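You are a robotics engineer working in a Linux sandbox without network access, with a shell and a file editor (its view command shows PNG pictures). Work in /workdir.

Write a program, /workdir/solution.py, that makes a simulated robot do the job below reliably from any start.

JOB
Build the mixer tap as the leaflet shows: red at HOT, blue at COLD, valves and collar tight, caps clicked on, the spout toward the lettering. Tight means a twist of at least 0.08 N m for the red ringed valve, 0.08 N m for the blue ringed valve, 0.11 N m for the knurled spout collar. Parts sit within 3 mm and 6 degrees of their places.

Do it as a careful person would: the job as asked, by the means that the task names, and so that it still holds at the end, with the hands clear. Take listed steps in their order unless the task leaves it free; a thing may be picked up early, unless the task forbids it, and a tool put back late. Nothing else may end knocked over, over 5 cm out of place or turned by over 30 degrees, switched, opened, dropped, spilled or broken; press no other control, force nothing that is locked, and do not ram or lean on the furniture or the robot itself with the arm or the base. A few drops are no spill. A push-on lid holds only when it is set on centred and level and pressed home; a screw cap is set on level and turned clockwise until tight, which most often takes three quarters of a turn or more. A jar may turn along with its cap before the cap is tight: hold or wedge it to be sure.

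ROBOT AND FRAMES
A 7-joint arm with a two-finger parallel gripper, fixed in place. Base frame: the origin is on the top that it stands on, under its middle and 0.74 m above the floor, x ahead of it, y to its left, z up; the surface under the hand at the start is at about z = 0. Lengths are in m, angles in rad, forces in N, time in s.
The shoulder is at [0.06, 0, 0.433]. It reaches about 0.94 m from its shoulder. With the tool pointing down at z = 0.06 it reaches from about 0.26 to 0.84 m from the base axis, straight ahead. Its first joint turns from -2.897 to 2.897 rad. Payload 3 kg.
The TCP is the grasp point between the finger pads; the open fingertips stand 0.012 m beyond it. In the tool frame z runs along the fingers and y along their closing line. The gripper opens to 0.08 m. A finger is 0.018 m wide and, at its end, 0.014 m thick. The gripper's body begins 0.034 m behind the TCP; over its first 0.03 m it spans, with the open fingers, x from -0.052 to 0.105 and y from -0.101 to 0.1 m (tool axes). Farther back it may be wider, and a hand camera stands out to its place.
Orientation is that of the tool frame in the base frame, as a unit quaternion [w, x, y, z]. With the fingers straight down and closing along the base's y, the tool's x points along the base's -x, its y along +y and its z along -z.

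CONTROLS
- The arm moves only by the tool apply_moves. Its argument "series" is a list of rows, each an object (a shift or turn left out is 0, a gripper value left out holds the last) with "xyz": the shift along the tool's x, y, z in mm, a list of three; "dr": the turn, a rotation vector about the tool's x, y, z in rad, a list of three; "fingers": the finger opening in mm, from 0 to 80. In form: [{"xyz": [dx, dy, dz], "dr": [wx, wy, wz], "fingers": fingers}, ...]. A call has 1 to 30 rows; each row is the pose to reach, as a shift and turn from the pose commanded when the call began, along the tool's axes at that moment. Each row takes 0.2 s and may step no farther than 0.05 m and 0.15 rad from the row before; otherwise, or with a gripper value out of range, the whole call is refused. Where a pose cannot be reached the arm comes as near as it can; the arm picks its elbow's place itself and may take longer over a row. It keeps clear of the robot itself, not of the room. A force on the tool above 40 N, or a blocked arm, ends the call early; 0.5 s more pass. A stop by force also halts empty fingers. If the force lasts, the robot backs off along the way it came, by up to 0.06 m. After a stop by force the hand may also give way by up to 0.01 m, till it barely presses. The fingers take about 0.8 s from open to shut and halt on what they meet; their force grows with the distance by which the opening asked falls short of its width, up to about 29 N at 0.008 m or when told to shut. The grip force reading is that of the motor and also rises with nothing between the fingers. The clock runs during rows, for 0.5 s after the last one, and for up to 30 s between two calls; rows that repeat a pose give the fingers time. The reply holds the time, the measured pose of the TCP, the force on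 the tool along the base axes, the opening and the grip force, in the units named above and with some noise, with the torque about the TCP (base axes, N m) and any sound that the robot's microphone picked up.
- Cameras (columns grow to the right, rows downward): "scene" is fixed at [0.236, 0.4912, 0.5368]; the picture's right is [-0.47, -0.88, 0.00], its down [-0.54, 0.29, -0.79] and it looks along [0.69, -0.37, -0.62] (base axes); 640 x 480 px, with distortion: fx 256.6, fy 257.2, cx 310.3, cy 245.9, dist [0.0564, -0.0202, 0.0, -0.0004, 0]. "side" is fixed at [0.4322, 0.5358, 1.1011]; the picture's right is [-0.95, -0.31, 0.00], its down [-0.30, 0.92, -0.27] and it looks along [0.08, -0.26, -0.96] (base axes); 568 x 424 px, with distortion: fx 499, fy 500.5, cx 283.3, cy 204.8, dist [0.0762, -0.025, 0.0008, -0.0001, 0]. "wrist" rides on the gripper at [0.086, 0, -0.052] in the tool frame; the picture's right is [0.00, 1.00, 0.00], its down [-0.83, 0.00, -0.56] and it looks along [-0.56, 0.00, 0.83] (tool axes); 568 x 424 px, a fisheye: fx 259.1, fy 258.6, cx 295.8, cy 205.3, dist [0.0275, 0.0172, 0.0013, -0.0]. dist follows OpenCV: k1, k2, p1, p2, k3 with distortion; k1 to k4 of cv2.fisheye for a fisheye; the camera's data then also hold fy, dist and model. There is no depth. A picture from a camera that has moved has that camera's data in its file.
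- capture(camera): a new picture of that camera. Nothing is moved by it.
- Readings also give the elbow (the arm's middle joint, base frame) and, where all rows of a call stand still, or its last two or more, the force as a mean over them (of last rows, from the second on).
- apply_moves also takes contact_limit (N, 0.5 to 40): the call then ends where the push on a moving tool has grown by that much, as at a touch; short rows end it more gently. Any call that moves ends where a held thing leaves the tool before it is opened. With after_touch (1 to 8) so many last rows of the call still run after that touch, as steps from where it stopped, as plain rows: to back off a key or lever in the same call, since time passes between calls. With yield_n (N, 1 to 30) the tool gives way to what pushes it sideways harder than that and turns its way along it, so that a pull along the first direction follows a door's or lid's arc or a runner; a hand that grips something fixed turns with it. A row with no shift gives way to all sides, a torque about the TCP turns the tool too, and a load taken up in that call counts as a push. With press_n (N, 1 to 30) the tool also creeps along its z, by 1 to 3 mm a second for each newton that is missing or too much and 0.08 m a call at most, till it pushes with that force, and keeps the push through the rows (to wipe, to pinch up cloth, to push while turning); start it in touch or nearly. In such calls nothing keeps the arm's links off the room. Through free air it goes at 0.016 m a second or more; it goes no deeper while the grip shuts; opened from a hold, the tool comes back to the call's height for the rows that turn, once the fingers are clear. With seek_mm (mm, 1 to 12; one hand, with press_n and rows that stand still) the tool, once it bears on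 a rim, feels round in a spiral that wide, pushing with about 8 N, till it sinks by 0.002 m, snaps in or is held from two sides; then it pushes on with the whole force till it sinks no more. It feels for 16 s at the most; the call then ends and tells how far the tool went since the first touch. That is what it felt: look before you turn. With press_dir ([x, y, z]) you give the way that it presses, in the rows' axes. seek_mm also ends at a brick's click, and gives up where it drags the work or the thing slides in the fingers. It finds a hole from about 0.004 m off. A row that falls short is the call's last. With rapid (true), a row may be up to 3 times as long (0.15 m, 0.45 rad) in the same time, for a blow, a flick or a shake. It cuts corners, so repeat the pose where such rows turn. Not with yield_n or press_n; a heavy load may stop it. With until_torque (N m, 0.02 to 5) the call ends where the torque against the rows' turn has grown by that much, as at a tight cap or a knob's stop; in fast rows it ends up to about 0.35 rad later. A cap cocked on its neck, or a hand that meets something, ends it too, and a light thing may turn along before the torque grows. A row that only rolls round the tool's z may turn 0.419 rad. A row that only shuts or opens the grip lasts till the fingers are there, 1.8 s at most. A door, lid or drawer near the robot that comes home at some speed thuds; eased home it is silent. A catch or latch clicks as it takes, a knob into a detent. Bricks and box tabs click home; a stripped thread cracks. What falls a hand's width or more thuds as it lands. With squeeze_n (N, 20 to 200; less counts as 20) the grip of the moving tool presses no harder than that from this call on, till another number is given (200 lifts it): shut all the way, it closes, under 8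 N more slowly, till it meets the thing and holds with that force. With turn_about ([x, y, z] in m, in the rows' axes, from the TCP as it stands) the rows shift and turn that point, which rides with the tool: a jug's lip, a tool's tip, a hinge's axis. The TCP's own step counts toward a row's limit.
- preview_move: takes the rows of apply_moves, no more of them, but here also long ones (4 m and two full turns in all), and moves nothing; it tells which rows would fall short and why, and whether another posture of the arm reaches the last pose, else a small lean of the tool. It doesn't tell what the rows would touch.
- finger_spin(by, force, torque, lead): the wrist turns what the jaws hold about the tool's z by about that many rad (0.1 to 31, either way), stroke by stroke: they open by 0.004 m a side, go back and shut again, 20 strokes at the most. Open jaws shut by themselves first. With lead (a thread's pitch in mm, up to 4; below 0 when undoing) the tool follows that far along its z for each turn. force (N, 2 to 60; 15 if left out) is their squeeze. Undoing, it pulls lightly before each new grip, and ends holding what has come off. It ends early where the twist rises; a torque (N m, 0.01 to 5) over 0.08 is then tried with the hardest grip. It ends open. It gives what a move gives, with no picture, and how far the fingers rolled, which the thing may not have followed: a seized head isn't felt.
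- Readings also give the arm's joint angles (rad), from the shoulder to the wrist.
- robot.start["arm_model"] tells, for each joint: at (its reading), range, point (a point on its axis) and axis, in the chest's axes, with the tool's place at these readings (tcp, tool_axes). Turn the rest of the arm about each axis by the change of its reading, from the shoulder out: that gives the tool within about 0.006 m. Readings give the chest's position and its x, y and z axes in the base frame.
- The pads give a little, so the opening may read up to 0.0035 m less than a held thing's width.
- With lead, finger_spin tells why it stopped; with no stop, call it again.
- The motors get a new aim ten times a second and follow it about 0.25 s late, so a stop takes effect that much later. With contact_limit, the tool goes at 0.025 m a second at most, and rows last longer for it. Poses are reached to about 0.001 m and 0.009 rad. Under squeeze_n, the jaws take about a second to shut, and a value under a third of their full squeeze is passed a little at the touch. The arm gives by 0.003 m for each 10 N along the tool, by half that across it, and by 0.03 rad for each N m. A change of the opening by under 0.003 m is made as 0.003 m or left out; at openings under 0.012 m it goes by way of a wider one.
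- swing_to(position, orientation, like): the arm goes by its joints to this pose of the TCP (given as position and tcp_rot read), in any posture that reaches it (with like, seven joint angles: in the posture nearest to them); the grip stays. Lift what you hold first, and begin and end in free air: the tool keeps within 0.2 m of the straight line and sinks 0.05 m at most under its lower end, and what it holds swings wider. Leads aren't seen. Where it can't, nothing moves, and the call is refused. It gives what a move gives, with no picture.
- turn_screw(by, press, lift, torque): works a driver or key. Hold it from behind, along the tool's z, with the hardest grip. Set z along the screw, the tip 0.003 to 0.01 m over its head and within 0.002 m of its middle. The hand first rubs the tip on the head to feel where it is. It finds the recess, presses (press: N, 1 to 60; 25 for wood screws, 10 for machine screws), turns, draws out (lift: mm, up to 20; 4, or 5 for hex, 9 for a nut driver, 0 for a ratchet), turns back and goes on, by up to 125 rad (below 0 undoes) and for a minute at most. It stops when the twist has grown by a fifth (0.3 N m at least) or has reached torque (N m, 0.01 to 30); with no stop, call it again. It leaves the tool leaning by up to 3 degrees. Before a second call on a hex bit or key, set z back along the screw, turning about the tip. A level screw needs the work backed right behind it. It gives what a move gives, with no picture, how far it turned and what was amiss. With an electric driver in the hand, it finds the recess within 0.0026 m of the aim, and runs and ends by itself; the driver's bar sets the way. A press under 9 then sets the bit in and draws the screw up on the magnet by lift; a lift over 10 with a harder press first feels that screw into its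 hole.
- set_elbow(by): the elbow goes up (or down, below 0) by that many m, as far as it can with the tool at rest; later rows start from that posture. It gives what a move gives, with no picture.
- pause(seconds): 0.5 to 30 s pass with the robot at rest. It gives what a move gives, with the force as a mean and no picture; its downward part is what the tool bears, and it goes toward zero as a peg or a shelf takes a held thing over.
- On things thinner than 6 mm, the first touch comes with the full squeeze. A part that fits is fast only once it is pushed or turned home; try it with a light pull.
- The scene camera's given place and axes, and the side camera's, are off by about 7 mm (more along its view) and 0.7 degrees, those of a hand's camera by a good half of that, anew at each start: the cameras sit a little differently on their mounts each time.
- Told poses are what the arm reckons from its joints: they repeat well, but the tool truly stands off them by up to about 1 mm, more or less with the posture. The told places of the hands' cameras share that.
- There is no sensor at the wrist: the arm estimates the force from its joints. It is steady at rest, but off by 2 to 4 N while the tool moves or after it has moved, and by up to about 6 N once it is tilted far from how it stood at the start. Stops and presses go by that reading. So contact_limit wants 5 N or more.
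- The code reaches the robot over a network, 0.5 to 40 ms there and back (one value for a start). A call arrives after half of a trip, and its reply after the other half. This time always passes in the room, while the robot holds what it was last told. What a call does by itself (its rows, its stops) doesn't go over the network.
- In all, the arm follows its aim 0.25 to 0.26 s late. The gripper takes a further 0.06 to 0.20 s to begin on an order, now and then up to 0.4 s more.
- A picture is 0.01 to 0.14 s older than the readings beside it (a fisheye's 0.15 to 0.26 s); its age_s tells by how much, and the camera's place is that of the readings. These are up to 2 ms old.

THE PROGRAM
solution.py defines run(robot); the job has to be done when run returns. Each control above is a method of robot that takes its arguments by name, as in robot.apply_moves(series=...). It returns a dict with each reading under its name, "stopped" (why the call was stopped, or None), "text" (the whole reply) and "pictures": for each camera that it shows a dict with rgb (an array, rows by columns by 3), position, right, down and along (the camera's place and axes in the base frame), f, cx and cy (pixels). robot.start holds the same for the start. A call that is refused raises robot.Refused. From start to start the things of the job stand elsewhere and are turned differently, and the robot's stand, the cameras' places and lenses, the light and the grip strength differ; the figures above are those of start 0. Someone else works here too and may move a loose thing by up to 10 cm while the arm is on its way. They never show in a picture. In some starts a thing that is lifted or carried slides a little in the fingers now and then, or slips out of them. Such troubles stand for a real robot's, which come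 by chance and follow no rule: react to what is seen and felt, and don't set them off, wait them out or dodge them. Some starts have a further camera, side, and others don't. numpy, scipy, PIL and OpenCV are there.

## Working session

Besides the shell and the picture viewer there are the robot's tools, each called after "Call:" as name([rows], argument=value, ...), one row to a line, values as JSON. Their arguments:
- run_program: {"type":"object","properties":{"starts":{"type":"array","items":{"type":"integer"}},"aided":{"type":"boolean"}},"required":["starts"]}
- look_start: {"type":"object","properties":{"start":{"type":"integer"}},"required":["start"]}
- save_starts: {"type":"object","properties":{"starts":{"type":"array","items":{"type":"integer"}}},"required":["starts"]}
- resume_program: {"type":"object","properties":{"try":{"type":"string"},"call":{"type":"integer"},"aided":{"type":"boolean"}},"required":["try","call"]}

Start 0 reads:
clock: 0.0
position: [0.4596, -0.0377, 0.3146]
tcp_rot: [0.0, 0.0, 1.0, 0.0]
contact_force: [0.0, 0.0, 0.0]
torque: [0.0, 0.0, 0.0]
width: 0.08
grip_force: 0.1
joint angles: [-0.021, -0.253, -0.077, 2.686, -0.03, 0.709, -0.073]
elbow: [0.06, -0.0059, 0.7599]
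chest position: [-0.0, 0.0002, 0.4329]
chest axes: [[1.0, 0.0002, 0.0], [-0.0002, 1.0, 0.0], [0.0, 0.0, 1.0]]
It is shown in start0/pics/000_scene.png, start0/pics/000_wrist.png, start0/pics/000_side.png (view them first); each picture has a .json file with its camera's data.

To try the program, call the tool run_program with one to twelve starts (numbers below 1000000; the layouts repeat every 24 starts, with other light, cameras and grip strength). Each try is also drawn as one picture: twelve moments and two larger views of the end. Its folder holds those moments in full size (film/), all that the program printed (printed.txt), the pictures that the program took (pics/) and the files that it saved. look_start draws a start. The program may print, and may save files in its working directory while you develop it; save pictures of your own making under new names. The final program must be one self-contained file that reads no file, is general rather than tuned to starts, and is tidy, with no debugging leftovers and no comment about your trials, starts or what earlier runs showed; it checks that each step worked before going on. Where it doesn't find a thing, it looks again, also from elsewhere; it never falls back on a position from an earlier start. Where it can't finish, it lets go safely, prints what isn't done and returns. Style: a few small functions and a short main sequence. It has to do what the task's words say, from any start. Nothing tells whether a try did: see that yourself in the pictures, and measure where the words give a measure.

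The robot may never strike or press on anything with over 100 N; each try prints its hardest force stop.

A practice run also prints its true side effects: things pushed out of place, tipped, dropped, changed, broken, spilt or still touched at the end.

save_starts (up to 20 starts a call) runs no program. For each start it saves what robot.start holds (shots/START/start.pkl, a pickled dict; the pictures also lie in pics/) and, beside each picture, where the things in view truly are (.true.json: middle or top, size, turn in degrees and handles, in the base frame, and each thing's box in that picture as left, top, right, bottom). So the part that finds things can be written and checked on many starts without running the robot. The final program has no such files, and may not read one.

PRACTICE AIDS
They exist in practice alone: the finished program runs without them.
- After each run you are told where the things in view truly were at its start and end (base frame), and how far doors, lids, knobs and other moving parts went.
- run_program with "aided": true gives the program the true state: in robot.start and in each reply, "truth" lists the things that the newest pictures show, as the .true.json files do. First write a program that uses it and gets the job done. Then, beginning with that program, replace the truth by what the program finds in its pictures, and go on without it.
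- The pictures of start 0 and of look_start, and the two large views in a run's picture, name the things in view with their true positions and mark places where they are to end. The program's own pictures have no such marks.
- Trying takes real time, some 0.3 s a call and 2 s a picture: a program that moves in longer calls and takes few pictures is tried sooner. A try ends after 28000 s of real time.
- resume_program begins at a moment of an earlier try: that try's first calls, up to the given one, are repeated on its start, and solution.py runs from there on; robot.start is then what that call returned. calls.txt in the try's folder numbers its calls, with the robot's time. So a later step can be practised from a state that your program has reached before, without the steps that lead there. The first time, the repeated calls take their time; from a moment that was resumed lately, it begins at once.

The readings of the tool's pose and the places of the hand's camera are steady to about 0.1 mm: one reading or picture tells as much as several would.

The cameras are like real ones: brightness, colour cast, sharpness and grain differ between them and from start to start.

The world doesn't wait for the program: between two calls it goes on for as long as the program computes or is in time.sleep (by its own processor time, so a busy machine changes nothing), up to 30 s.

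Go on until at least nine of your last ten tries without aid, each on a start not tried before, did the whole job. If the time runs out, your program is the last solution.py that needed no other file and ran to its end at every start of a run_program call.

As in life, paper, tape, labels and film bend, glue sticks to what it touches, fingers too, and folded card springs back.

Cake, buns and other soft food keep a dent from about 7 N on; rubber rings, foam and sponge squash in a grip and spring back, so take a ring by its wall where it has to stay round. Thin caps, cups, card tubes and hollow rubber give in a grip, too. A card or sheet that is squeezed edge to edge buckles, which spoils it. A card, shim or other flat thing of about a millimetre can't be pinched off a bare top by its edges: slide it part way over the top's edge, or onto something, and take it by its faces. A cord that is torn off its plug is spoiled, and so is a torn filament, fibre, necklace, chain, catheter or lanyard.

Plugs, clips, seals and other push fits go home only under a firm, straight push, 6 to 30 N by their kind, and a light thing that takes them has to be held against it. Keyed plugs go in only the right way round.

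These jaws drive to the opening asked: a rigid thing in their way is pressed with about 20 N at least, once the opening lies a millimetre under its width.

```bash
cd /workdir; ls -laR . | head -50; cat start0/pics/*.json; nproc; free -g; python3 -V; pip list 2>/dev/null
```

```text
.:
total 16
drwxr-xr-x  4 agent agent 4096 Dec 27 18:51 .
drwxr-xr-x 22 root  root  4096 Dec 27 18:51 ..
drwxr-xr-x  2 agent agent 4096 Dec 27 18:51 pics
drwxr-xr-x  3 agent agent 4096 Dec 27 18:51 start0

./pics:
total 8
drwxr-xr-x 2 agent agent 4096 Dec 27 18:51 .
drwxr-xr-x 4 agent agent 4096 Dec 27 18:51 ..

./start0:
total 12
drwxr-xr-x 3 agent agent 4096 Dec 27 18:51 .
drwxr-xr-x 4 agent agent 4096 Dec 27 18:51 ..
drwxr-xr-x 2 agent agent 4096 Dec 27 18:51 pics

./start0/pics:
total 1148
drwxr-xr-x 2 agent agent   4096 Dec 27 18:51 .
drwxr-xr-x 3 agent agent   4096 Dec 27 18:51 ..
-rw-r--r-- 1 agent agent    273 Jan  1  1970 000_scene.json
-rw-r--r-- 1 agent agent 413145 Jan  1  1970 000_scene.png
-rw-r--r-- 1 agent agent    276 Jan  1  1970 000_side.json
-rw-r--r-- 1 agent agent 403899 Jan  1  1970 000_side.png
-rw-r--r-- 1 agent agent    269 Jan  1  1970 000_wrist.json
-rw-r--r-- 1 agent agent 334992 Jan  1  1970 000_wrist.png
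{"position": [0.236, 0.4912, 0.5368], "right": [-0.4744, -0.8803, 0.0], "down": [-0.5419, 0.292, -0.7881], "along": [0.6938, -0.3739, -0.6155], "f": 256.6, "cx": 310.3, "cy": 245.9, "fy": 257.2, "dist": [0.0564, -0.0202, 0.0, -0.0004, 0], "model": "radial", "age_s": 0.103}{"position": [0.4322, 0.5358, 1.1011], "right": [-0.9511, -0.309, 0.0], "down": [-0.2973, 0.9153, -0.2717], "along": [0.0839, -0.2584, -0.9624], "f": 499.0, "cx": 283.3, "cy": 204.8, "fy": 500.5, "dist": [0.0762, -0.025, 0.0008, -0.0001, 0], "model": "radial", "age_s": 0.106}{"position": [0.3729, -0.0373, 0.367], "right": [-0.0017, 1.0, -0.0007], "down": [0.8272, 0.0018, 0.5618], "along": [0.5618, 0.0004, -0.8272], "f": 259.1, "cx": 295.8, "cy": 205.3, "fy": 258.6, "dist": [0.0275, 0.0172, 0.0013, -0.0], "model": "fisheye", "age_s": 0.245}2
               total        used        free      shared  buff/cache   available
Mem:               3           0           3           0           0           3
Swap:              0           0           0
Python 3.13.15
```

View /workdir/start0/pics/000_scene.png

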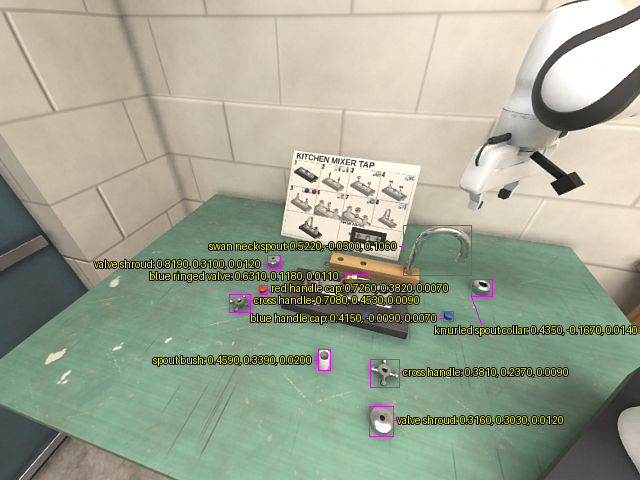

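View /workdir/start0/pics/000_wrist.png

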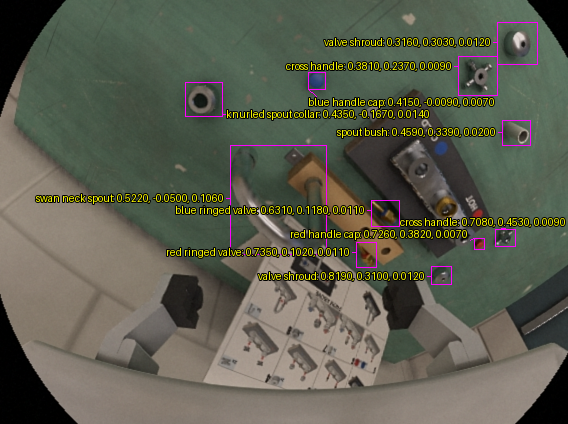

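View /workdir/start0/pics/000_side.png

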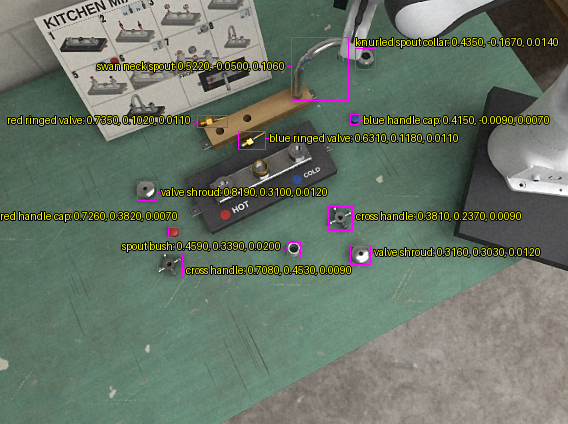

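Call:
save_starts(starts=[0,1,2,3,4,5,6,7,8,9,10,11])

```text
shots/0: start.pkl, pics/000_scene.true.json, pics/000_wrist.true.json, pics/000_side.true.json
shots/1: start.pkl, pics/000_scene.true.json, pics/000_wrist.true.json, pics/000_side.true.json
shots/2: start.pkl, pics/000_scene.true.json, pics/000_wrist.true.json, pics/000_side.true.json
shots/3: start.pkl, pics/000_scene.true.json, pics/000_wrist.true.json, pics/000_side.true.json
shots/4: start.pkl, pics/000_scene.true.json, pics/000_wrist.true.json, pics/000_side.true.json
shots/5: start.pkl, pics/000_scene.true.json, pics/000_wrist.true.json, pics/000_side.true.json
shots/6: start.pkl, pics/000_scene.true.json, pics/000_wrist.true.json, pics/000_side.true.json
shots/7: start.pkl, pics/000_scene.true.json, pics/000_wrist.true.json, pics/000_side.true.json
shots/8: start.pkl, pics/000_scene.true.json, pics/000_wrist.true.json, pics/000_side.true.json
shots/9: start.pkl, pics/000_scene.true.json, pics/000_wrist.true.json, pics/000_side.true.json
shots/10: start.pkl, pics/000_scene.true.json, pics/000_wrist.true.json, pics/000_side.true.json
shots/11: start.pkl, pics/000_scene.true.json, pics/000_wrist.true.json, pics/000_side.true.json
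```

```bash
cd /workdir; ls shots/0 shots/0/pics; cat shots/0/pics/000_side.true.json; echo; python3 -c "
import pickle
d=pickle.load(open('shots/0/start.pkl','rb'))
for k,v in d.items():
    if k=='pictures':
        for c,p in v.items(): print(c,{a:(b if a!='rgb' else b.shape) for a,b in p.items()})
    else: print(k,v)
import numpy, scipy, cv2, PIL
print(numpy.__version__, scipy.__version__, cv2.__version__, PIL.__version__)
"
```

```text
shots/0:
pics
start.pkl

shots/0/pics:
000_scene.json
000_scene.png
000_scene.true.json
000_side.json
000_side.png
000_side.true.json
000_wrist.json
000_wrist.png
000_wrist.true.json
{"time_s": 0.0, "things": [{"name": "valve shroud", "centre": [0.819, 0.31, 0.012], "size": [0.04, 0.04, 0.024], "yaw": -178.0, "tilt": 0, "foot_top_z": [0.0, 0.024], "box": [137, 181, 157, 200]}, {"name": "cross handle", "centre": [0.708, 0.453, 0.009], "size": [0.057, 0.057, 0.018], "yaw": 49.0, "tilt": 0, "foot_top_z": [0.0, 0.018], "box": [157, 253, 182, 277]}, {"name": "valve shroud", "centre": [0.316, 0.303, 0.012], "size": [0.04, 0.04, 0.024], "yaw": -147.0, "tilt": 0, "foot_top_z": [0.0, 0.024], "box": [350, 245, 370, 264]}, {"name": "cross handle", "centre": [0.381, 0.237, 0.009], "size": [0.057, 0.057, 0.018], "yaw": 45.0, "tilt": 0, "foot_top_z": [0.0, 0.018], "box": [328, 206, 352, 230]}, {"name": "spout bush", "centre": [0.459, 0.339, 0.02], "size": [0.025, 0.025, 0.04], "yaw": -56.0, "tilt": 0, "foot_top_z": [0.0, 0.04], "box": [287, 242, 300, 257]}, {"name": "swan neck spout", "centre": [0.522, -0.05, 0.106], "size": [0.027, 0.136, 0.202], "yaw": -45.0, "tilt": 1, "foot_top_z": [0.004, 0.208], "box": [291, 37, 348, 100]}, {"name": "red ringed valve", "centre": [0.735, 0.102, 0.011], "size": [0.024, 0.021, 0.069], "yaw": -57.0, "tilt": 90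, "foot_top_z": [0.0, 0.021], "box": [197, 115, 227, 127]}, {"name": "red handle cap", "centre": [0.726, 0.382, 0.007], "size": [0.021, 0.021, 0.014], "yaw": -12.0, "tilt": 0, "foot_top_z": [0.0, 0.014], "box": [168, 227, 179, 237]}, {"name": "blue ringed valve", "centre": [0.631, 0.118, 0.011], "size": [0.024, 0.021, 0.069], "yaw": -40.0, "tilt": 90, "foot_top_z": [0.0, 0.021], "box": [238, 131, 265, 149]}, {"name": "blue handle cap", "centre": [0.415, -0.009, 0.007], "size": [0.021, 0.021, 0.014], "yaw": -33.0, "tilt": 0, "foot_top_z": [0.0, 0.014], "box": [350, 114, 359, 124]}, {"name": "knurled spout collar", "centre": [0.435, -0.167, 0.014], "size": [0.042, 0.042, 0.027], "yaw": 111.0, "tilt": 0, "foot_top_z": [0.0, 0.027], "box": [355, 48, 375, 69]}]}
stopped None
text clock: 0.0
position: [0.4596, -0.0377, 0.3146]
tcp_rot: [0.0, 0.0, 1.0, 0.0]
contact_force: [0.0, 0.0, 0.0]
torque: [0.0, 0.0, 0.0]
width: 0.08
grip_force: 0.1
joint angles: [-0.021, -0.253, -0.077, 2.686, -0.03, 0.709, -0.073]
elbow: [0.06, -0.0059, 0.7599]
chest position: [-0.0, 0.0002, 0.4329]
chest axes: [[1.0, 0.0002, 0.0], [-0.0002, 1.0, 0.0], [0.0, 0.0, 1.0]]
clock 0.0
position [0.4596, -0.0377, 0.3146]
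tcp_rot [0.0, 0.0, 1.0, 0.0]
contact_force [0.0, 0.0, 0.0]
torque [0.0, 0.0, 0.0]
width 0.08
grip_force 0.1
joint angles [-0.021, -0.253, -0.077, 2.686, -0.03, 0.709, -0.073]
elbow [0.06, -0.0059, 0.7599]
chest position [-0.0, 0.0002, 0.4329]
chest axes [[1.0, 0.0002, 0.0], [-0.0002, 1.0, 0.0], [0.0, 0.0, 1.0]]
scene {'position': array([0.236 , 0.4912, 0.5368]), 'right': array([-0.4744, -0.8803,  0.    ]), 'down': array([-0.5419,  0.292 , -0.7881]), 'along': array([ 0.6938, -0.3739, -0.6155]), 'f': 256.6, 'cx': 310.3, 'cy': 245.9, 'fy': 257.2, 'dist': array([ 0.0564, -0.0202,  0.    , -0.0004,  0.    ]), 'model': 'radial', 'age_s': 0.103, 'rgb': (480, 640, 3)}
wrist {'position': array([ 0.3729, -0.0373,  0.367 ]), 'right': array([-1.7e-03,  1.0e+00, -7.0e-04]), 'down': array([0.8272, 0.0018, 0.5618]), 'along': array([ 5.618e-01,  4.000e-04, -8.272e-01]), 'f': 259.1, 'cx': 295.8, 'cy': 205.3, 'fy': 258.6, 'dist': array([ 0.0275,  0.0172,  0.0013, -0.    ]), 'model': 'fisheye', 'age_s': 0.245, 'rgb': (424, 568, 3)}
side {'position': array([0.4322, 0.5358, 1.1011]), 'right': array([-0.9511, -0.309 ,  0.    ]), 'down': array([-0.2973,  0.9153, -0.2717]), 'along': array([ 0.0839, -0.2584, -0.9624]), 'f': 499.0, 'cx': 283.3, 'cy': 204.8, 'fy': 500.5, 'dist': array([ 0.0762, -0.025 ,  0.0008, -0.0001,  0.    ]), 'model': 'radial', 'age_s': 0.106, 'rgb': (424, 568, 3)}
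arm_model {'at': [-0.02147, -0.25377, -0.07592, 2.68606, -0.02932, 0.70913, -0.07295], 'range': [[-2.86234, 2.86234], [-1.72788, 1.72788], [-2.86234, 2.86234], [0.10472, 3.03687], [-2.86234, 2.86234], [-0.57596, 3.12414], [-3.64774, 2.07694]], 'point': [[0.06, 0.0, 0.0], [0.06, 0.0, 0.0], [-0.0193, 0.0017, 0.3059], [0.0602, -0.0063, 0.3266], [0.3717, -0.0314, 0.0887], [0.3717, -0.0314, 0.0887], [0.4594, -0.0378, -0.0183]], 'axis': [[0.0, 0.0, 1.0], [0.0214, 0.9998, 0.0], [-0.251, 0.0054, 0.968], [0.0949, 0.9953, 0.0191], [0.6491, -0.0473, -0.7592], [0.0727, 0.9974, 0.0], [-0.0004, 0.0, -1.0]], 'slides': [False, False, False, False, False, False, False], 'tcp': [0.4594, -0.0378, -0.1183], 'tool_axes': [[-1.0, -0.0002, 0.0004], [-0.0002, 1.0, 0.0], [-0.0004, 0.0, -1.0]]}
2.3.5 1.16.1 4.12.0 12.3.0
```

Call:
save_starts(starts=[12,13,14,15,16,17,18,19,20,21,22,23])

```text
shots/12: start.pkl, pics/000_scene.true.json, pics/000_wrist.true.json, pics/000_side.true.json
shots/13: start.pkl, pics/000_scene.true.json, pics/000_wrist.true.json, pics/000_side.true.json
shots/14: start.pkl, pics/000_scene.true.json, pics/000_wrist.true.json, pics/000_side.true.json
shots/15: start.pkl, pics/000_scene.true.json, pics/000_wrist.true.json, pics/000_side.true.json
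shots/16: start.pkl, pics/000_scene.true.json, pics/000_wrist.true.json, pics/000_side.true.json
shots/17: start.pkl, pics/000_scene.true.json, pics/000_wrist.true.json, pics/000_side.true.json
shots/18: start.pkl, pics/000_scene.true.json, pics/000_wrist.true.json, pics/000_side.true.json
shots/19: start.pkl, pics/000_scene.true.json, pics/000_wrist.true.json, pics/000_side.true.json
shots/20: start.pkl, pics/000_scene.true.json, pics/000_wrist.true.json, pics/000_side.true.json
shots/21: start.pkl, pics/000_scene.true.json, pics/000_wrist.true.json, pics/000_side.true.json
shots/22: start.pkl, pics/000_scene.true.json, pics/000_wrist.true.json, pics/000_side.true.json
shots/23: start.pkl, pics/000_scene.true.json, pics/000_wrist.true.json, pics/000_side.true.json
```

```bash
cd /workdir; mkdir -p tmp; cat > tmp/m.py <<'E'
import pickle, json, numpy as np, cv2, glob
for s in range(24):
    d=pickle.load(open(f'shots/{s}/start.pkl','rb'))
    T={}
    for c in d['pictures']:
        for t in json.load(open(f'shots/{s}/pics/000_{c}.true.json'))['things']:
            T[(t['name'],tuple(t['centre']))]=t
    print(s, list(d['pictures']), d['position'], d['pictures']['scene']['position'])
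    for k,t in sorted(T.items()):
        print('    ',t['name'],t['centre'],t['size'],t['yaw'],t['tilt'],t['foot_top_z'], {a:b for a,b in t.items() if a not in('name','centre','size','yaw','tilt','foot_top_z','box')})
E
python3 tmp/m.py | head -150
```

```text
0 ['scene', 'wrist', 'side'] [0.4596, -0.0377, 0.3146] [0.236  0.4912 0.5368]
     blue handle cap [0.415, -0.009, 0.007] [0.021, 0.021, 0.014] -33.0 0 [0.0, 0.014] {}
     blue ringed valve [0.631, 0.118, 0.011] [0.024, 0.021, 0.069] -40.0 90 [0.0, 0.021] {}
     cross handle [0.381, 0.237, 0.009] [0.057, 0.057, 0.018] 45.0 0 [0.0, 0.018] {}
     cross handle [0.708, 0.453, 0.009] [0.057, 0.057, 0.018] 49.0 0 [0.0, 0.018] {}
     knurled spout collar [0.435, -0.167, 0.014] [0.042, 0.042, 0.027] 111.0 0 [0.0, 0.027] {}
     red handle cap [0.726, 0.382, 0.007] [0.021, 0.021, 0.014] -12.0 0 [0.0, 0.014] {}
     red ringed valve [0.735, 0.102, 0.011] [0.024, 0.021, 0.069] -57.0 90 [0.0, 0.021] {}
     spout bush [0.459, 0.339, 0.02] [0.025, 0.025, 0.04] -56.0 0 [0.0, 0.04] {}
     swan neck spout [0.522, -0.05, 0.106] [0.027, 0.136, 0.202] -45.0 1 [0.004, 0.208] {}
     valve shroud [0.316, 0.303, 0.012] [0.04, 0.04, 0.024] -147.0 0 [0.0, 0.024] {}
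     valve shroud [0.819, 0.31, 0.012] [0.04, 0.04, 0.024] -178.0 0 [0.0, 0.024] {}
1 ['scene', 'wrist', 'side'] [0.3551, 0.2488, 0.2824] [ 0.0553 -0.4967  0.7058]
     blue handle cap [0.57, 0.478, 0.007] [0.021, 0.021, 0.014] 1.0 0 [0.0, 0.014] {}
     blue ringed valve [0.429, 0.44, 0.011] [0.024, 0.021, 0.069] -20.0 90 [0.0, 0.021] {}
     cross handle [0.521, -0.006, 0.009] [0.057, 0.057, 0.018] 56.0 0 [0.0, 0.018] {}
     cross handle [0.649, 0.272, 0.009] [0.057, 0.057, 0.018] 119.0 0 [0.0, 0.018] {}
     knurled spout collar [0.725, 0.439, 0.014] [0.042, 0.042, 0.027] -168.0 0 [0.0, 0.027] {}
     leaflet [0.139, 0.469, 0.133] [0.42, 0.193, 0.265] 51.0 0 [0.0, 0.265] {}
     red handle cap [0.267, 0.078, 0.007] [0.021, 0.021, 0.014] 152.0 0 [0.0, 0.014] {}
     red ringed valve [0.388, 0.395, 0.011] [0.024, 0.021, 0.069] -32.0 90 [0.0, 0.021] {}
     spout bush [0.334, 0.095, 0.02] [0.025, 0.025, 0.04] 143.0 0 [0.0, 0.04] {}
     swan neck spout [0.468, 0.545, 0.106] [0.027, 0.136, 0.202] 135.0 1 [0.004, 0.208] {}
     valve shroud [0.524, 0.169, 0.012] [0.04, 0.04, 0.024] 124.0 0 [0.0, 0.024] {}
     valve shroud [0.583, 0.556, 0.012] [0.04, 0.04, 0.024] 102.0 0 [0.0, 0.024] {}
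2 ['scene', 'wrist', 'side'] [0.2759, 0.3194, 0.3303] [ 0.0529 -0.6439  0.7065]
     blue handle cap [0.485, -0.023, 0.007] [0.021, 0.021, 0.014] 147.0 0 [0.0, 0.014] {}
     blue ringed valve [0.622, 0.05, 0.011] [0.024, 0.021, 0.069] -40.0 90 [0.0, 0.021] {}
     cross handle [0.354, 0.216, 0.009] [0.057, 0.057, 0.018] 94.0 0 [0.0, 0.018] {}
     cross handle [0.839, 0.177, 0.009] [0.057, 0.057, 0.018] 109.0 0 [0.0, 0.018] {}
     knurled spout collar [0.356, -0.009, 0.014] [0.042, 0.042, 0.027] 111.0 0 [0.0, 0.027] {}
     red handle cap [0.778, 0.4, 0.007] [0.021, 0.021, 0.014] 37.0 0 [0.0, 0.014] {}
     red ringed valve [0.705, -0.039, 0.011] [0.024, 0.021, 0.069] 94.0 90 [0.0, 0.021] {}
     spout bush [0.639, 0.379, 0.02] [0.025, 0.025, 0.04] -57.0 0 [0.0, 0.04] {}
     swan neck spout [0.558, -0.086, 0.106] [0.027, 0.136, 0.202] -45.0 1 [0.004, 0.208] {}
     valve shroud [0.331, -0.104, 0.012] [0.04, 0.04, 0.024] 106.0 0 [0.0, 0.024] {}
     valve shroud [0.468, 0.34, 0.012] [0.04, 0.04, 0.024] 32.0 0 [0.0, 0.024] {}
3 ['scene', 'wrist', 'side'] [0.4316, -0.0365, 0.3418] [ 0.0529 -0.4947  0.5456]
     blue handle cap [0.221, -0.324, 0.007] [0.021, 0.021, 0.014] 103.0 0 [0.0, 0.014] {}
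     blue ringed valve [0.416, -0.446, 0.011] [0.024, 0.021, 0.069] 87.0 90 [0.0, 0.021] {}
     cross handle [0.221, -0.255, 0.009] [0.057, 0.057, 0.018] -111.0 0 [0.0, 0.018] {}
     cross handle [0.796, -0.166, 0.009] [0.057, 0.057, 0.018] -180.0 0 [0.0, 0.018] {}
     knurled spout collar [0.124, -0.215, 0.014] [0.042, 0.042, 0.027] -28.0 0 [0.0, 0.027] {}
     red handle cap [0.577, -0.147, 0.007] [0.021, 0.021, 0.014] 140.0 0 [0.0, 0.014] {}
     red ringed valve [0.545, -0.377, 0.011] [0.024, 0.021, 0.069] 37.0 90 [-0.005, 0.026] {}
     spout bush [0.616, -0.102, 0.02] [0.025, 0.025, 0.04] -88.0 0 [0.0, 0.04] {}
     swan neck spout [0.234, -0.405, 0.106] [0.027, 0.136, 0.202] -90.0 1 [0.004, 0.208] {}
     valve shroud [0.09, -0.317, 0.012] [0.04, 0.04, 0.024] -116.0 0 [0.0, 0.024] {}
     valve shroud [0.758, -0.303, 0.012] [0.04, 0.04, 0.024] 28.0 0 [0.0, 0.024] {}
4 ['scene', 'wrist', 'side'] [0.5225, -0.0308, 0.3697] [0.055  0.4959 0.5461]
     blue handle cap [0.847, 0.185, 0.007] [0.021, 0.021, 0.014] 124.0 0 [0.0, 0.014] {}
     blue ringed valve [0.698, 0.402, 0.011] [0.024, 0.021, 0.069] -115.0 90 [0.0, 0.021] {}
     cross handle [0.489, 0.085, 0.009] [0.057, 0.057, 0.018] -51.0 0 [0.0, 0.018] {}
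     cross handle [0.658, 0.005, 0.009] [0.057, 0.057, 0.018] -176.0 0 [0.0, 0.018] {}
     knurled spout collar [0.825, 0.002, 0.014] [0.042, 0.042, 0.027] 76.0 0 [0.0, 0.027] {}
     red handle cap [0.366, 0.365, 0.007] [0.021, 0.021, 0.014] -136.0 0 [0.0, 0.014] {}
     red ringed valve [0.52, 0.407, 0.011] [0.024, 0.021, 0.069] 117.0 90 [0.0, 0.021] {}
     spout bush [0.269, 0.252, 0.02] [0.025, 0.025, 0.04] -36.0 0 [0.0, 0.04] {}
     swan neck spout [0.816, 0.355, 0.106] [0.027, 0.136, 0.202] 90.0 1 [0.004, 0.208] {}
     valve shroud [0.404, 0.18, 0.012] [0.04, 0.04, 0.024] -82.0 0 [0.0, 0.024] {}
     valve shroud [0.696, 0.094, 0.012] [0.04, 0.04, 0.024] -75.0 0 [0.0, 0.024] {}
5 ['scene', 'wrist', 'side'] [0.4802, 0.0756, 0.3326] [0.0566 0.5002 0.5462]
     blue handle cap [0.775, 0.266, 0.007] [0.021, 0.021, 0.014] 148.0 0 [0.0, 0.014] {}
     blue ringed valve [0.531, 0.31, 0.011] [0.024, 0.021, 0.069] -90.0 90 [0.0, 0.021] {}
     cross handle [0.275, 0.305, 0.009] [0.057, 0.057, 0.018] -148.0 0 [0.0, 0.018] {}
     cross handle [0.74, 0.133, 0.009] [0.057, 0.057, 0.018] -86.0 0 [0.0, 0.018] {}
     knurled spout collar [0.792, 0.031, 0.014] [0.042, 0.042, 0.027] -42.0 0 [0.0, 0.027] {}
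     red handle cap [0.275, 0.167, 0.007] [0.021, 0.021, 0.014] -114.0 0 [0.0, 0.014] {}
     red ringed valve [0.465, 0.399, 0.011] [0.024, 0.021, 0.069] 93.0 90 [0.0, 0.021] {}
     spout bush [0.409, 0.102, 0.02] [0.025, 0.025, 0.04] -21.0 0 [0.0, 0.04] {}
     swan neck spout [0.716, 0.355, 0.106] [0.027, 0.136, 0.202] 90.0 1 [0.004, 0.208] {}
     valve shroud [0.456, 0.039, 0.012] [0.04, 0.04, 0.024] -152.0 0 [0.0, 0.024] {}
     valve shroud [0.544, 0.061, 0.012] [0.04, 0.04, 0.024] -57.0 0 [0.0, 0.024] {}
6 ['scene', 'wrist', 'side'] [0.4668, -0.1326, 0.3294] [0.4004 0.4954 0.7043]
     blue handle cap [0.378, -0.072, 0.007] [0.021, 0.021, 0.014] 106.0 0 [0.0, 0.014] {}
     blue ringed valve [0.545, 0.037, 0.011] [0.024, 0.021, 0.069] -63.0 90 [0.0, 0.021] {}
     cross handle [0.353, 0.221, 0.009] [0.057, 0.057, 0.018] 129.0 0 [0.0, 0.018] {}
     cross handle [0.728, 0.254, 0.009] [0.057, 0.057, 0.018] -144.0 0 [0.0, 0.018] {}
     knurled spout collar [0.299, -0.187, 0.014] [0.042, 0.042, 0.027] -61.0 0 [0.0, 0.027] {}
     leaflet [0.789, -0.073, 0.133] [0.42, 0.193, 0.265] -137.0 0 [0.0, 0.265] {}
     red handle cap [0.762, 0.37, 0.007] [0.021, 0.021, 0.014] -35.0 0 [0.0, 0.014] {}
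     red ringed valve [0.646, 0.116, 0.011] [0.024, 0.021, 0.069] 81.0 90 [0.0, 0.021] {}
     spout bush [0.786, 0.437, 0.02] [0.025, 0.025, 0.04] -52.0 0 [0.0, 0.04] {}
     swan neck spout [0.452, -0.121, 0.106] [0.027, 0.136, 0.202] -45.0 1 [0.004, 0.208] {}
     valve shroud [0.288, -0.028, 0.012] [0.04, 0.04, 0.024] 125.0 0 [0.0, 0.024] {}
     valve shroud [0.405, 0.422, 0.012] [0.04, 0.04, 0.024] -67.0 0 [0.0, 0.024] {}
7 ['scene', 'wrist', 'side'] [0.437, 0.3498, 0.3427] [ 0.4035 -0.4954  0.7053]
     blue handle cap [0.362, 0.029, 0.007] [0.021, 0.021, 0.014] -126.0 0 [0.0, 0.014] {}
     blue ringed valve [0.7, -0.013, 0.011] [0.024, 0.021, 0.069] 117.0 90 [0.0, 0.021] {}
     cross handle [0.522, 0.291, 0.009] [0.057, 0.057, 0.018] 74.0 0 [0.0, 0.018] {}
     cross handle [0.577, 0.389, 0.009] [0.057, 0.057, 0.018] 174.0 0 [0.0, 0.018] {}
     knurled spout collar [0.328, 0.099, 0.014] [0.042, 0.042, 0.027] -161.0 0 [0.0, 0.027] {}
     red handle cap [0.841, 0.285, 0.007] [0.021, 0.021, 0.014] -146.0 0 [0.0, 0.014] {}
     red ringed valve [0.704, 0.06, 0.051] [0.024, 0.021, 0.069] -135.0 0 [0.016, 0.085] {}
     spout bush [0.827, 0.328, 0.02] [0.025, 0.025, 0.04] -136.0 0 [0.0, 0.04] {}
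     swan neck spout [0.522, -0.121, 0.106] [0.027, 0.136, 0.202] -45.0 1 [0.004, 0.208] {}
     valve shroud [0.396, -0.197, 0.012] [0.04, 0.04, 0.024] 7.0 0 [0.0, 0.024] {}
     valve shroud [0.777, 0.121, 0.012] [0.04, 0.04, 0.024] 138.0 0 [0.0, 0.024] {}
8 ['scene', 'wrist', 'side'] [0.0681, 0.4524, 0.3339] [0.2213 0.4972 0.7035]
     blue handle cap [0.661, 0.389, 0.007] [0.021, 0.021, 0.014] -42.0 0 [0.0, 0.014] {}
     blue ringed valve [0.442, 0.516, 0.011] [0.024, 0.021, 0.069] -56.0 90 [0.0, 0.021] {}
     cross handle [0.189, 0.141, 0.009] [0.057, 0.057, 0.018] -91.0 0 [0.0, 0.018] {}
     cross handle [0.499, 0.175, 0.009] [0.057, 0.057, 0.018] 81.0 0 [0.0, 0.018] {}
     knurled spout collar [0.657, 0.302, 0.014] [0.042, 0.042, 0.027] 27.0 0 [0.0, 0.027] {}
     leaflet [0.331, 0.653, 0.133] [0.42, 0.193, 0.265] -4.0 0 [0.0, 0.265] {}
     red handle cap [0.145, 0.286, 0.007] [0.021, 0.021, 0.014] 101.0 0 [0.0, 0.014] {}
     red ringed valve [0.39, 0.512, 0.011] [0.024, 0.021, 0.069] 111.0 90 [0.0, 0.021] {}
     spout bush [0.403, 0.158, 0.02] [0.025, 0.025, 0.04] 150.0 0 [0.0, 0.04] {}
     swan neck spout [0.616, 0.455, 0.106] [0.027, 0.136, 0.202] 90.0 1 [0.004, 0.208] {}
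     valve shroud [0.11, 0.45, 0.012] [0.04, 0.04, 0.024] 42.0 0 [0.0, 0.024] {}
     valve shroud [0.734, 0.361, 0.012] [0.04, 0.04, 0.024] -5.0 0 [0.0, 0.024] {}
9 ['scene', 'wrist', 'side'] [0.5102, 0.0415, 0.3294] [ 0.2211 -0.6426  0.7077]
     blue handle cap [0.405, 0.006, 0.007] [0.021, 0.021, 0.014] -71.0 0 [0.0, 0.014] {}
     blue ringed valve [0.691, -0.032, 0.011] [0.024, 0.021, 0.069] 109.0 90 [0.0, 0.021] {}
     cross handle [0.345, 0.051, 0.009] [0.057, 0.057, 0.018] 52.0 0 [0.0, 0.018] {}
     cross handle [0.432, 0.345, 0.009] [0.057, 0.057, 0.018] -116.0 0 [0.0, 0.018] {}
     knurled spout collar [0.43, -0.076, 0.014] [0.042, 0.042, 0.027] 36.0 0 [0.0, 0.027] {}
     red handle cap [0.756, 0.241, 0.007] [0.021, 0.021, 0.014] 173.0 0 [0.0, 0.014] {}
     red ringed valve [0.755, 0.035, 0.011] [0.024, 0.021, 0.069] -75.0 90 [0.0, 0.021] {}
     spout bush [0.632, 0.313, 0.02] [0.025, 0.025, 0.04] -161.0 0 [0.0, 0.04] {}
     swan neck spout [0.522, -0.121, 0.106] [0.027, 0.136, 0.202] -45.0 1 [0.004, 0.208] {}
     valve shroud [0.462, 0.208, 0.012] [0.04, 0.04, 0.024] -86.0 0 [0.0, 0.024] {}
     valve shroud [0.814, 0.085, 0.012] [0.04, 0.04, 0.024] -178.0 0 [0.0, 0.024] {}
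10 ['scene', 'wrist', 'side'] [0.4964, 0.0988, 0.3365] [ 0.0543 -0.6458  0.7055]
     blue handle cap [0.851, 0.147, 0.007] [0.021, 0.021, 0.014] -161.0 0 [0.0, 0.014] {}
     blue ringed valve [0.63, 0.255, 0.051] [0.024, 0.021, 0.069] 0.0 0 [0.016, 0.085] {}
     cross handle [0.359, 0.125, 0.009] [0.057, 0.057, 0.018] -63.0 0 [0.0, 0.018] {}
     cross handle [0.646, -0.019, 0.009] [0.057, 0.057, 0.018] -143.0 0 [0.0, 0.018] {}
     knurled spout collar [0.857, 0.2, 0.014] [0.042, 0.042, 0.027] -7.0 0 [0.0, 0.027] {}
     leaflet [0.47, 0.45, 0.133] [0.42, 0.193, 0.265] -1.0 0 [0.0, 0.265] {}
     red handle cap [0.29, 0.213, 0.007] [0.021, 0.021, 0.014] 149.0 0 [0.0, 0.014] {}
     red ringed valve [0.615, 0.307, 0.011] [0.024, 0.021, 0.069] 55.0 90 [0.0, 0.021] {}
     spout bush [0.503, -0.015, 0.02] [0.025, 0.025, 0.04] 148.0 0 [0.0, 0.04] {}
     swan neck spout [0.816, 0.255, 0.106] [0.027, 0.136, 0.202] 90.0 1 [0.004, 0.208] {}
     valve shroud [0.241, 0.072, 0.012] [0.04, 0.04, 0.024] 129.0 0 [0.0, 0.024] {}
     valve shroud [0.833, 0.002, 0.012] [0.04, 0.04, 0.024] 47.0 0 [0.0, 0.024] {}
11 ['scene', 'wrist', 'side'] [0.0406, 0.5392, 0.3116] [0.2186 0.4977 0.7034]
     blue handle cap [0.3, 0.069, 0.007] [0.021, 0.021, 0.014] -29.0 0 [0.0, 0.014] {}
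     blue ringed valve [0.501, 0.292, 0.011] [0.024, 0.021, 0.069] -159.0 90 [0.0, 0.021] {}
     cross handle [0.186, 0.102, 0.009] [0.057, 0.057, 0.018] 134.0 0 [0.0, 0.018] {}
     cross handle [0.343, 0.631, 0.009] [0.057, 0.057, 0.018] 57.0 0 [0.0, 0.018] {}
     knurled spout collar [0.245, -0.033, 0.014] [0.042, 0.042, 0.027] 137.0 0 [0.0, 0.027] {}
     red handle cap [0.303, 0.531, 0.007] [0.021, 0.021, 0.014] 13.0 0 [0.0, 0.014] {}
     red ringed valve [0.507, 0.331, 0.011] [0.024, 0.021, 0.069] -150.0 90 [0.0, 0.021] {}
     spout bush [0.276, 0.749, 0.02] [0.025, 0.025, 0.04] 54.0 0 [0.0, 0.04] {}
     swan neck spout [0.455, 0.084, 0.106] [0.027, 0.136, 0.202] 0.0 1 [0.004, 0.208] {}
     valve shroud [0.16, 0.534, 0.012] [0.04, 0.04, 0.024] 166.0 0 [0.0, 0.024] {}
     valve shroud [0.163, 0.376, 0.012] [0.04, 0.04, 0.024] -138.0 0 [0.0, 0.024] {}
12 ['scene', 'wrist', 'side'] [0.4844, -0.0245, 0.2825] [0.2236 0.4971 0.7043]
     blue handle cap [0.63, 0.127, 0.007] [0.021, 0.021, 0.014] -35.0 0 [0.0, 0.014] {}Traceback (most recent call last):
  File "/workdir/tmp/m.py", line 10, in <module>
    print('    ',t['name'],t['centre'],t['size'],t['yaw'],t['tilt'],t['foot_top_z'], {a:b for a,b in t.items() if a not in('name','centre','size','yaw','tilt','foot_top_z','box')})
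    ~~~~~^^^^^^^^^^^^^^^^^^^^^^^^^^^^^^^^^^^^^^^^^^^^^^^^^^^^^^^^^^^^^^^^^^^^^^^^^^^^^^^^^^^^^^^^^^^^^^^^^^^^^^^^^^^^^^^^^^^^^^^^^^^^^^^^^^^^^^^^^^^^^^^^^^^^^^^^^^^^^^^^^^^^^^^^^^^
BrokenPipeError: [Errno 32] Broken pipe
```

```bash
cd /workdir; cat > tmp/m2.py <<'E'
import pickle, json, numpy as np, cv2, glob
for k in range(4):
  ims=[]
  for s in range(6*k,6*k+6):
    d=pickle.load(open(f'shots/{s}/start.pkl','rb'))
    im=d['pictures']['scene']['rgb'][:,:,::-1].copy()
    im=cv2.resize(im,(640,480))
    cv2.putText(im,str(s),(10,30),0,1,(0,0,255),2)
    ims.append(im)
  cv2.imwrite(f'tmp/sc{k}.png',np.vstack([np.hstack(ims[:3]),np.hstack(ims[3:])]))
E
python3 tmp/m2.py
```

```text
(no output)
```

View /workdir/tmp/sc0.png

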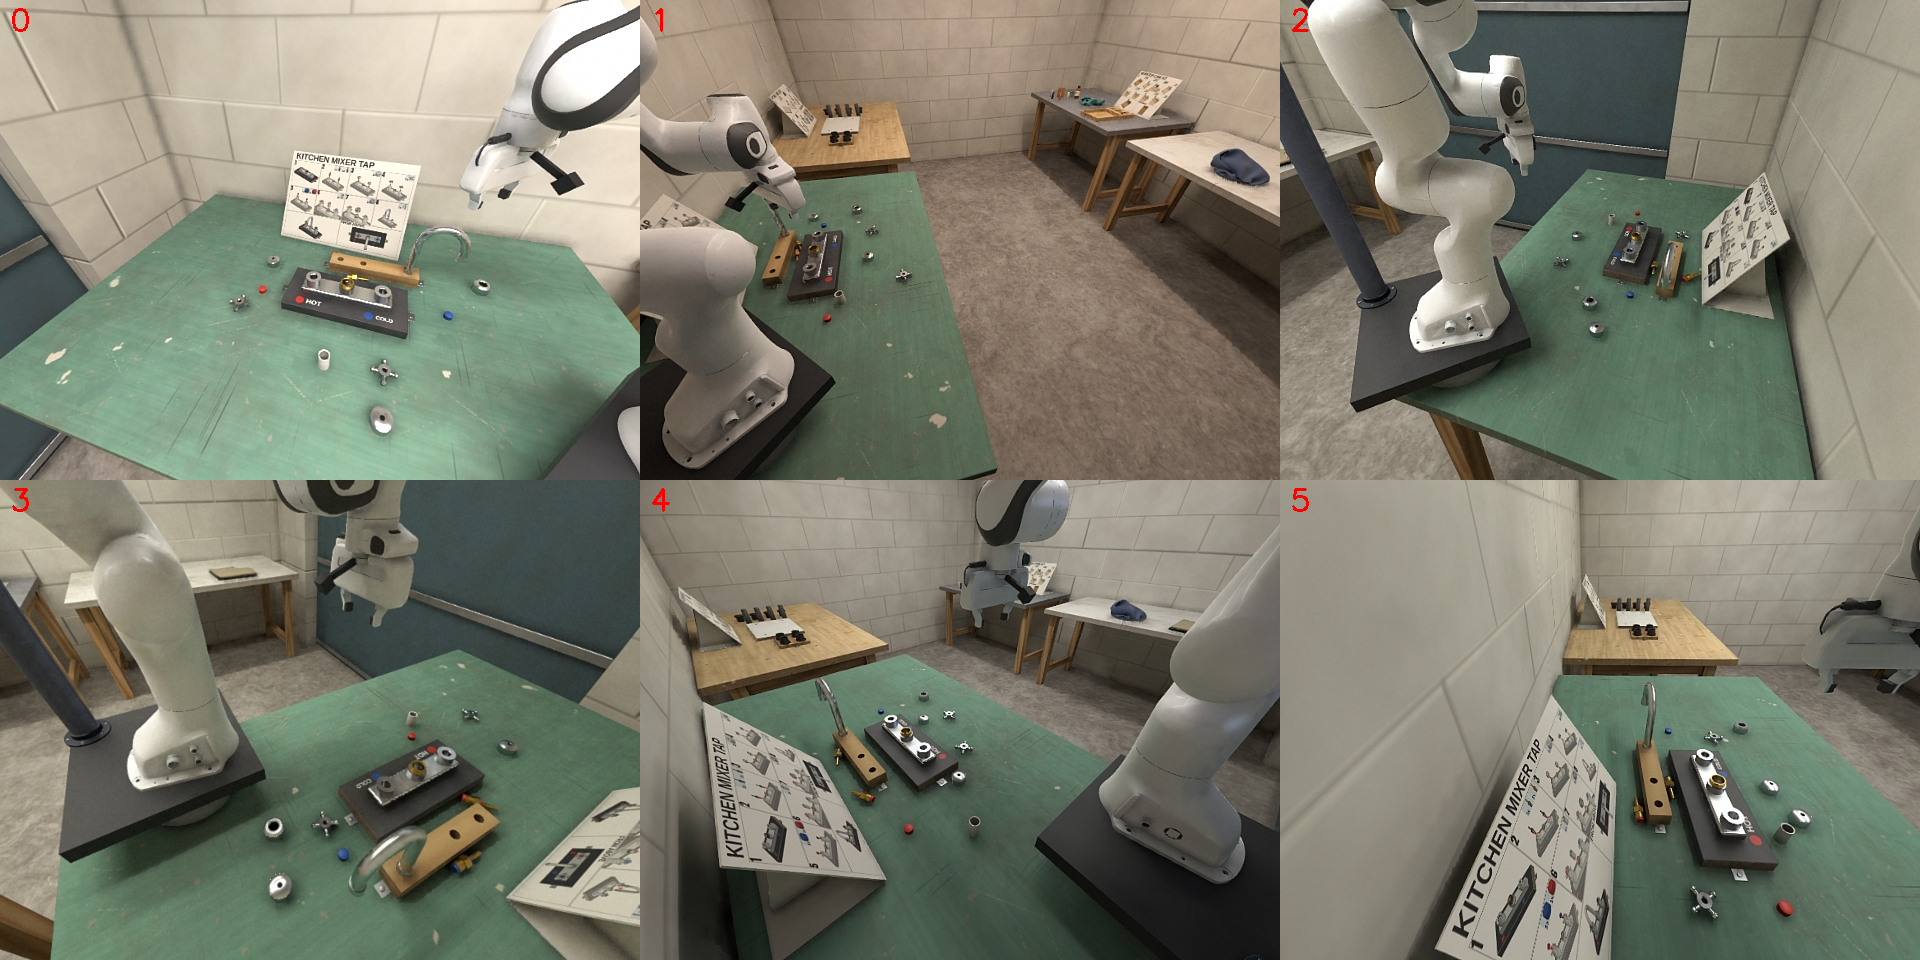

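```bash
cd /workdir; python3 tmp/m.py > tmp/all.txt; grep -E "^[0-9]|ringed|swan" tmp/all.txt | sed 's/\[0.024, 0.021, 0.069\]//; s/\[0.027, 0.136, 0.202\]//; s/{}//' | tail -52
```

```text
11 ['scene', 'wrist', 'side'] [0.0406, 0.5392, 0.3116] [0.2186 0.4977 0.7034]
     blue ringed valve [0.501, 0.292, 0.011]  -159.0 90 [0.0, 0.021] 
     red ringed valve [0.507, 0.331, 0.011]  -150.0 90 [0.0, 0.021] 
     swan neck spout [0.455, 0.084, 0.106]  0.0 1 [0.004, 0.208] 
12 ['scene', 'wrist', 'side'] [0.4844, -0.0245, 0.2825] [0.2236 0.4971 0.7043]
     blue ringed valve [0.394, 0.261, 0.035]  99.0 0 [0.0, 0.069] 
     red ringed valve [0.355, 0.262, 0.011]  112.0 90 [0.0, 0.021] 
     swan neck spout [0.566, 0.305, 0.106]  90.0 1 [0.004, 0.208] 
13 ['scene', 'wrist', 'side'] [0.55, 0.0529, 0.3168] [0.225  0.4964 0.5457]
     blue ringed valve [0.602, -0.122, 0.011]  111.0 90 [0.0, 0.021] 
     red ringed valve [0.657, -0.083, 0.011]  -149.0 90 [0.0, 0.021] 
     swan neck spout [0.452, -0.192, 0.106]  -45.0 1 [0.004, 0.208] 
14 ['scene', 'wrist', 'side'] [0.2061, 0.3552, 0.2838] [0.3969 0.647  0.5441]
     blue ringed valve [0.285, 0.639, 0.011]  128.0 90 [0.0, 0.021] 
     red ringed valve [0.246, 0.468, 0.011]  129.0 90 [0.0, 0.021] 
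     swan neck spout [0.397, 0.687, 0.106]  135.0 1 [0.004, 0.208] 
15 ['scene', 'wrist', 'side'] [0.4975, 0.2487, 0.3217] [ 0.2242 -0.4964  0.7051]
     blue ringed valve [0.619, 0.117, 0.051]  -135.0 0 [0.016, 0.085] 
     red ringed valve [0.679, 0.116, 0.011]  -37.0 90 [0.0, 0.021] 
     swan neck spout [0.487, -0.015, 0.106]  -45.0 1 [0.004, 0.208] 
16 ['scene', 'wrist', 'side'] [0.3196, 0.3523, 0.3723] [0.0535 0.495  0.5457]
     blue ringed valve [0.501, 0.486, 0.011]  -52.0 90 [0.0, 0.021] 
     red ringed valve [0.409, 0.45, 0.011]  -106.0 90 [0.0, 0.021] 
     swan neck spout [0.666, 0.405, 0.106]  90.0 1 [0.004, 0.208] 
17 ['scene', 'wrist', 'side'] [0.3423, 0.3053, 0.3151] [0.2217 0.6448 0.545 ]
     blue ringed valve [0.536, 0.552, 0.011]  -176.0 90 [-0.005, 0.026] 
     red ringed valve [0.46, 0.455, 0.051]  0.0 0 [0.016, 0.085] 
     swan neck spout [0.716, 0.455, 0.106]  90.0 1 [0.004, 0.208] 
18 ['scene', 'wrist', 'side'] [0.4521, 0.1138, 0.3165] [0.0537 0.4986 0.7039]
     blue ringed valve [0.418, 0.474, 0.026]  -71.0 55 [-0.007, 0.058] 
     red ringed valve [0.404, 0.51, 0.011]  179.0 90 [-0.005, 0.026] 
     swan neck spout [0.455, 0.284, 0.106]  0.0 1 [0.004, 0.208] 
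19 ['scene', 'wrist', 'side'] [0.3044, 0.395, 0.3385] [0.0532 0.4969 0.5442]
     blue ringed valve [0.503, 0.31, 0.011]  162.0 90 [0.0, 0.021] 
     red ringed valve [0.405, 0.4, 0.011]  3.0 90 [0.0, 0.021] 
     swan neck spout [0.455, 0.184, 0.106]  0.0 1 [0.004, 0.208] 
20 ['scene', 'wrist', 'side'] [0.4173, -0.0208, 0.3772] [0.2225 0.4962 0.7043]
     blue ringed valve [0.426, 0.414, 0.011]  -92.0 90 [0.0, 0.021] 
     red ringed valve [0.36, 0.404, 0.011]  87.0 90 [0.0, 0.021] 
     swan neck spout [0.616, 0.455, 0.106]  90.0 1 [0.004, 0.208] 
21 ['scene', 'wrist', 'side'] [0.2515, 0.4659, 0.3494] [0.3995 0.6443 0.5452]
     blue ringed valve [0.609, 0.107, 0.011]  135.0 90 [0.0, 0.021] 
     red ringed valve [0.74, 0.102, 0.011]  134.0 90 [0.0, 0.021] 
     swan neck spout [0.522, -0.05, 0.106]  -45.0 1 [0.004, 0.208] 
22 ['scene', 'wrist', 'side'] [0.3679, -0.2308, 0.3462] [0.2207 0.4944 0.7051]
     blue ringed valve [0.638, -0.068, 0.011]  128.0 90 [0.0, 0.021] 
     red ringed valve [0.63, 0.051, 0.011]  -63.0 90 [0.0, 0.021] 
     swan neck spout [0.487, -0.156, 0.106]  -45.0 1 [0.004, 0.208] 
23 ['scene', 'wrist', 'side'] [0.4524, 0.0489, 0.3318] [0.402  0.4962 0.7041]
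     blue ringed valve [0.572, 0.445, 0.011]  -90.0 90 [0.0, 0.021] 
     red ringed valve [0.49, 0.465, 0.011]  93.0 90 [0.0, 0.021] 
     swan neck spout [0.766, 0.405, 0.106]  90.0 1 [0.004, 0.208] 
```

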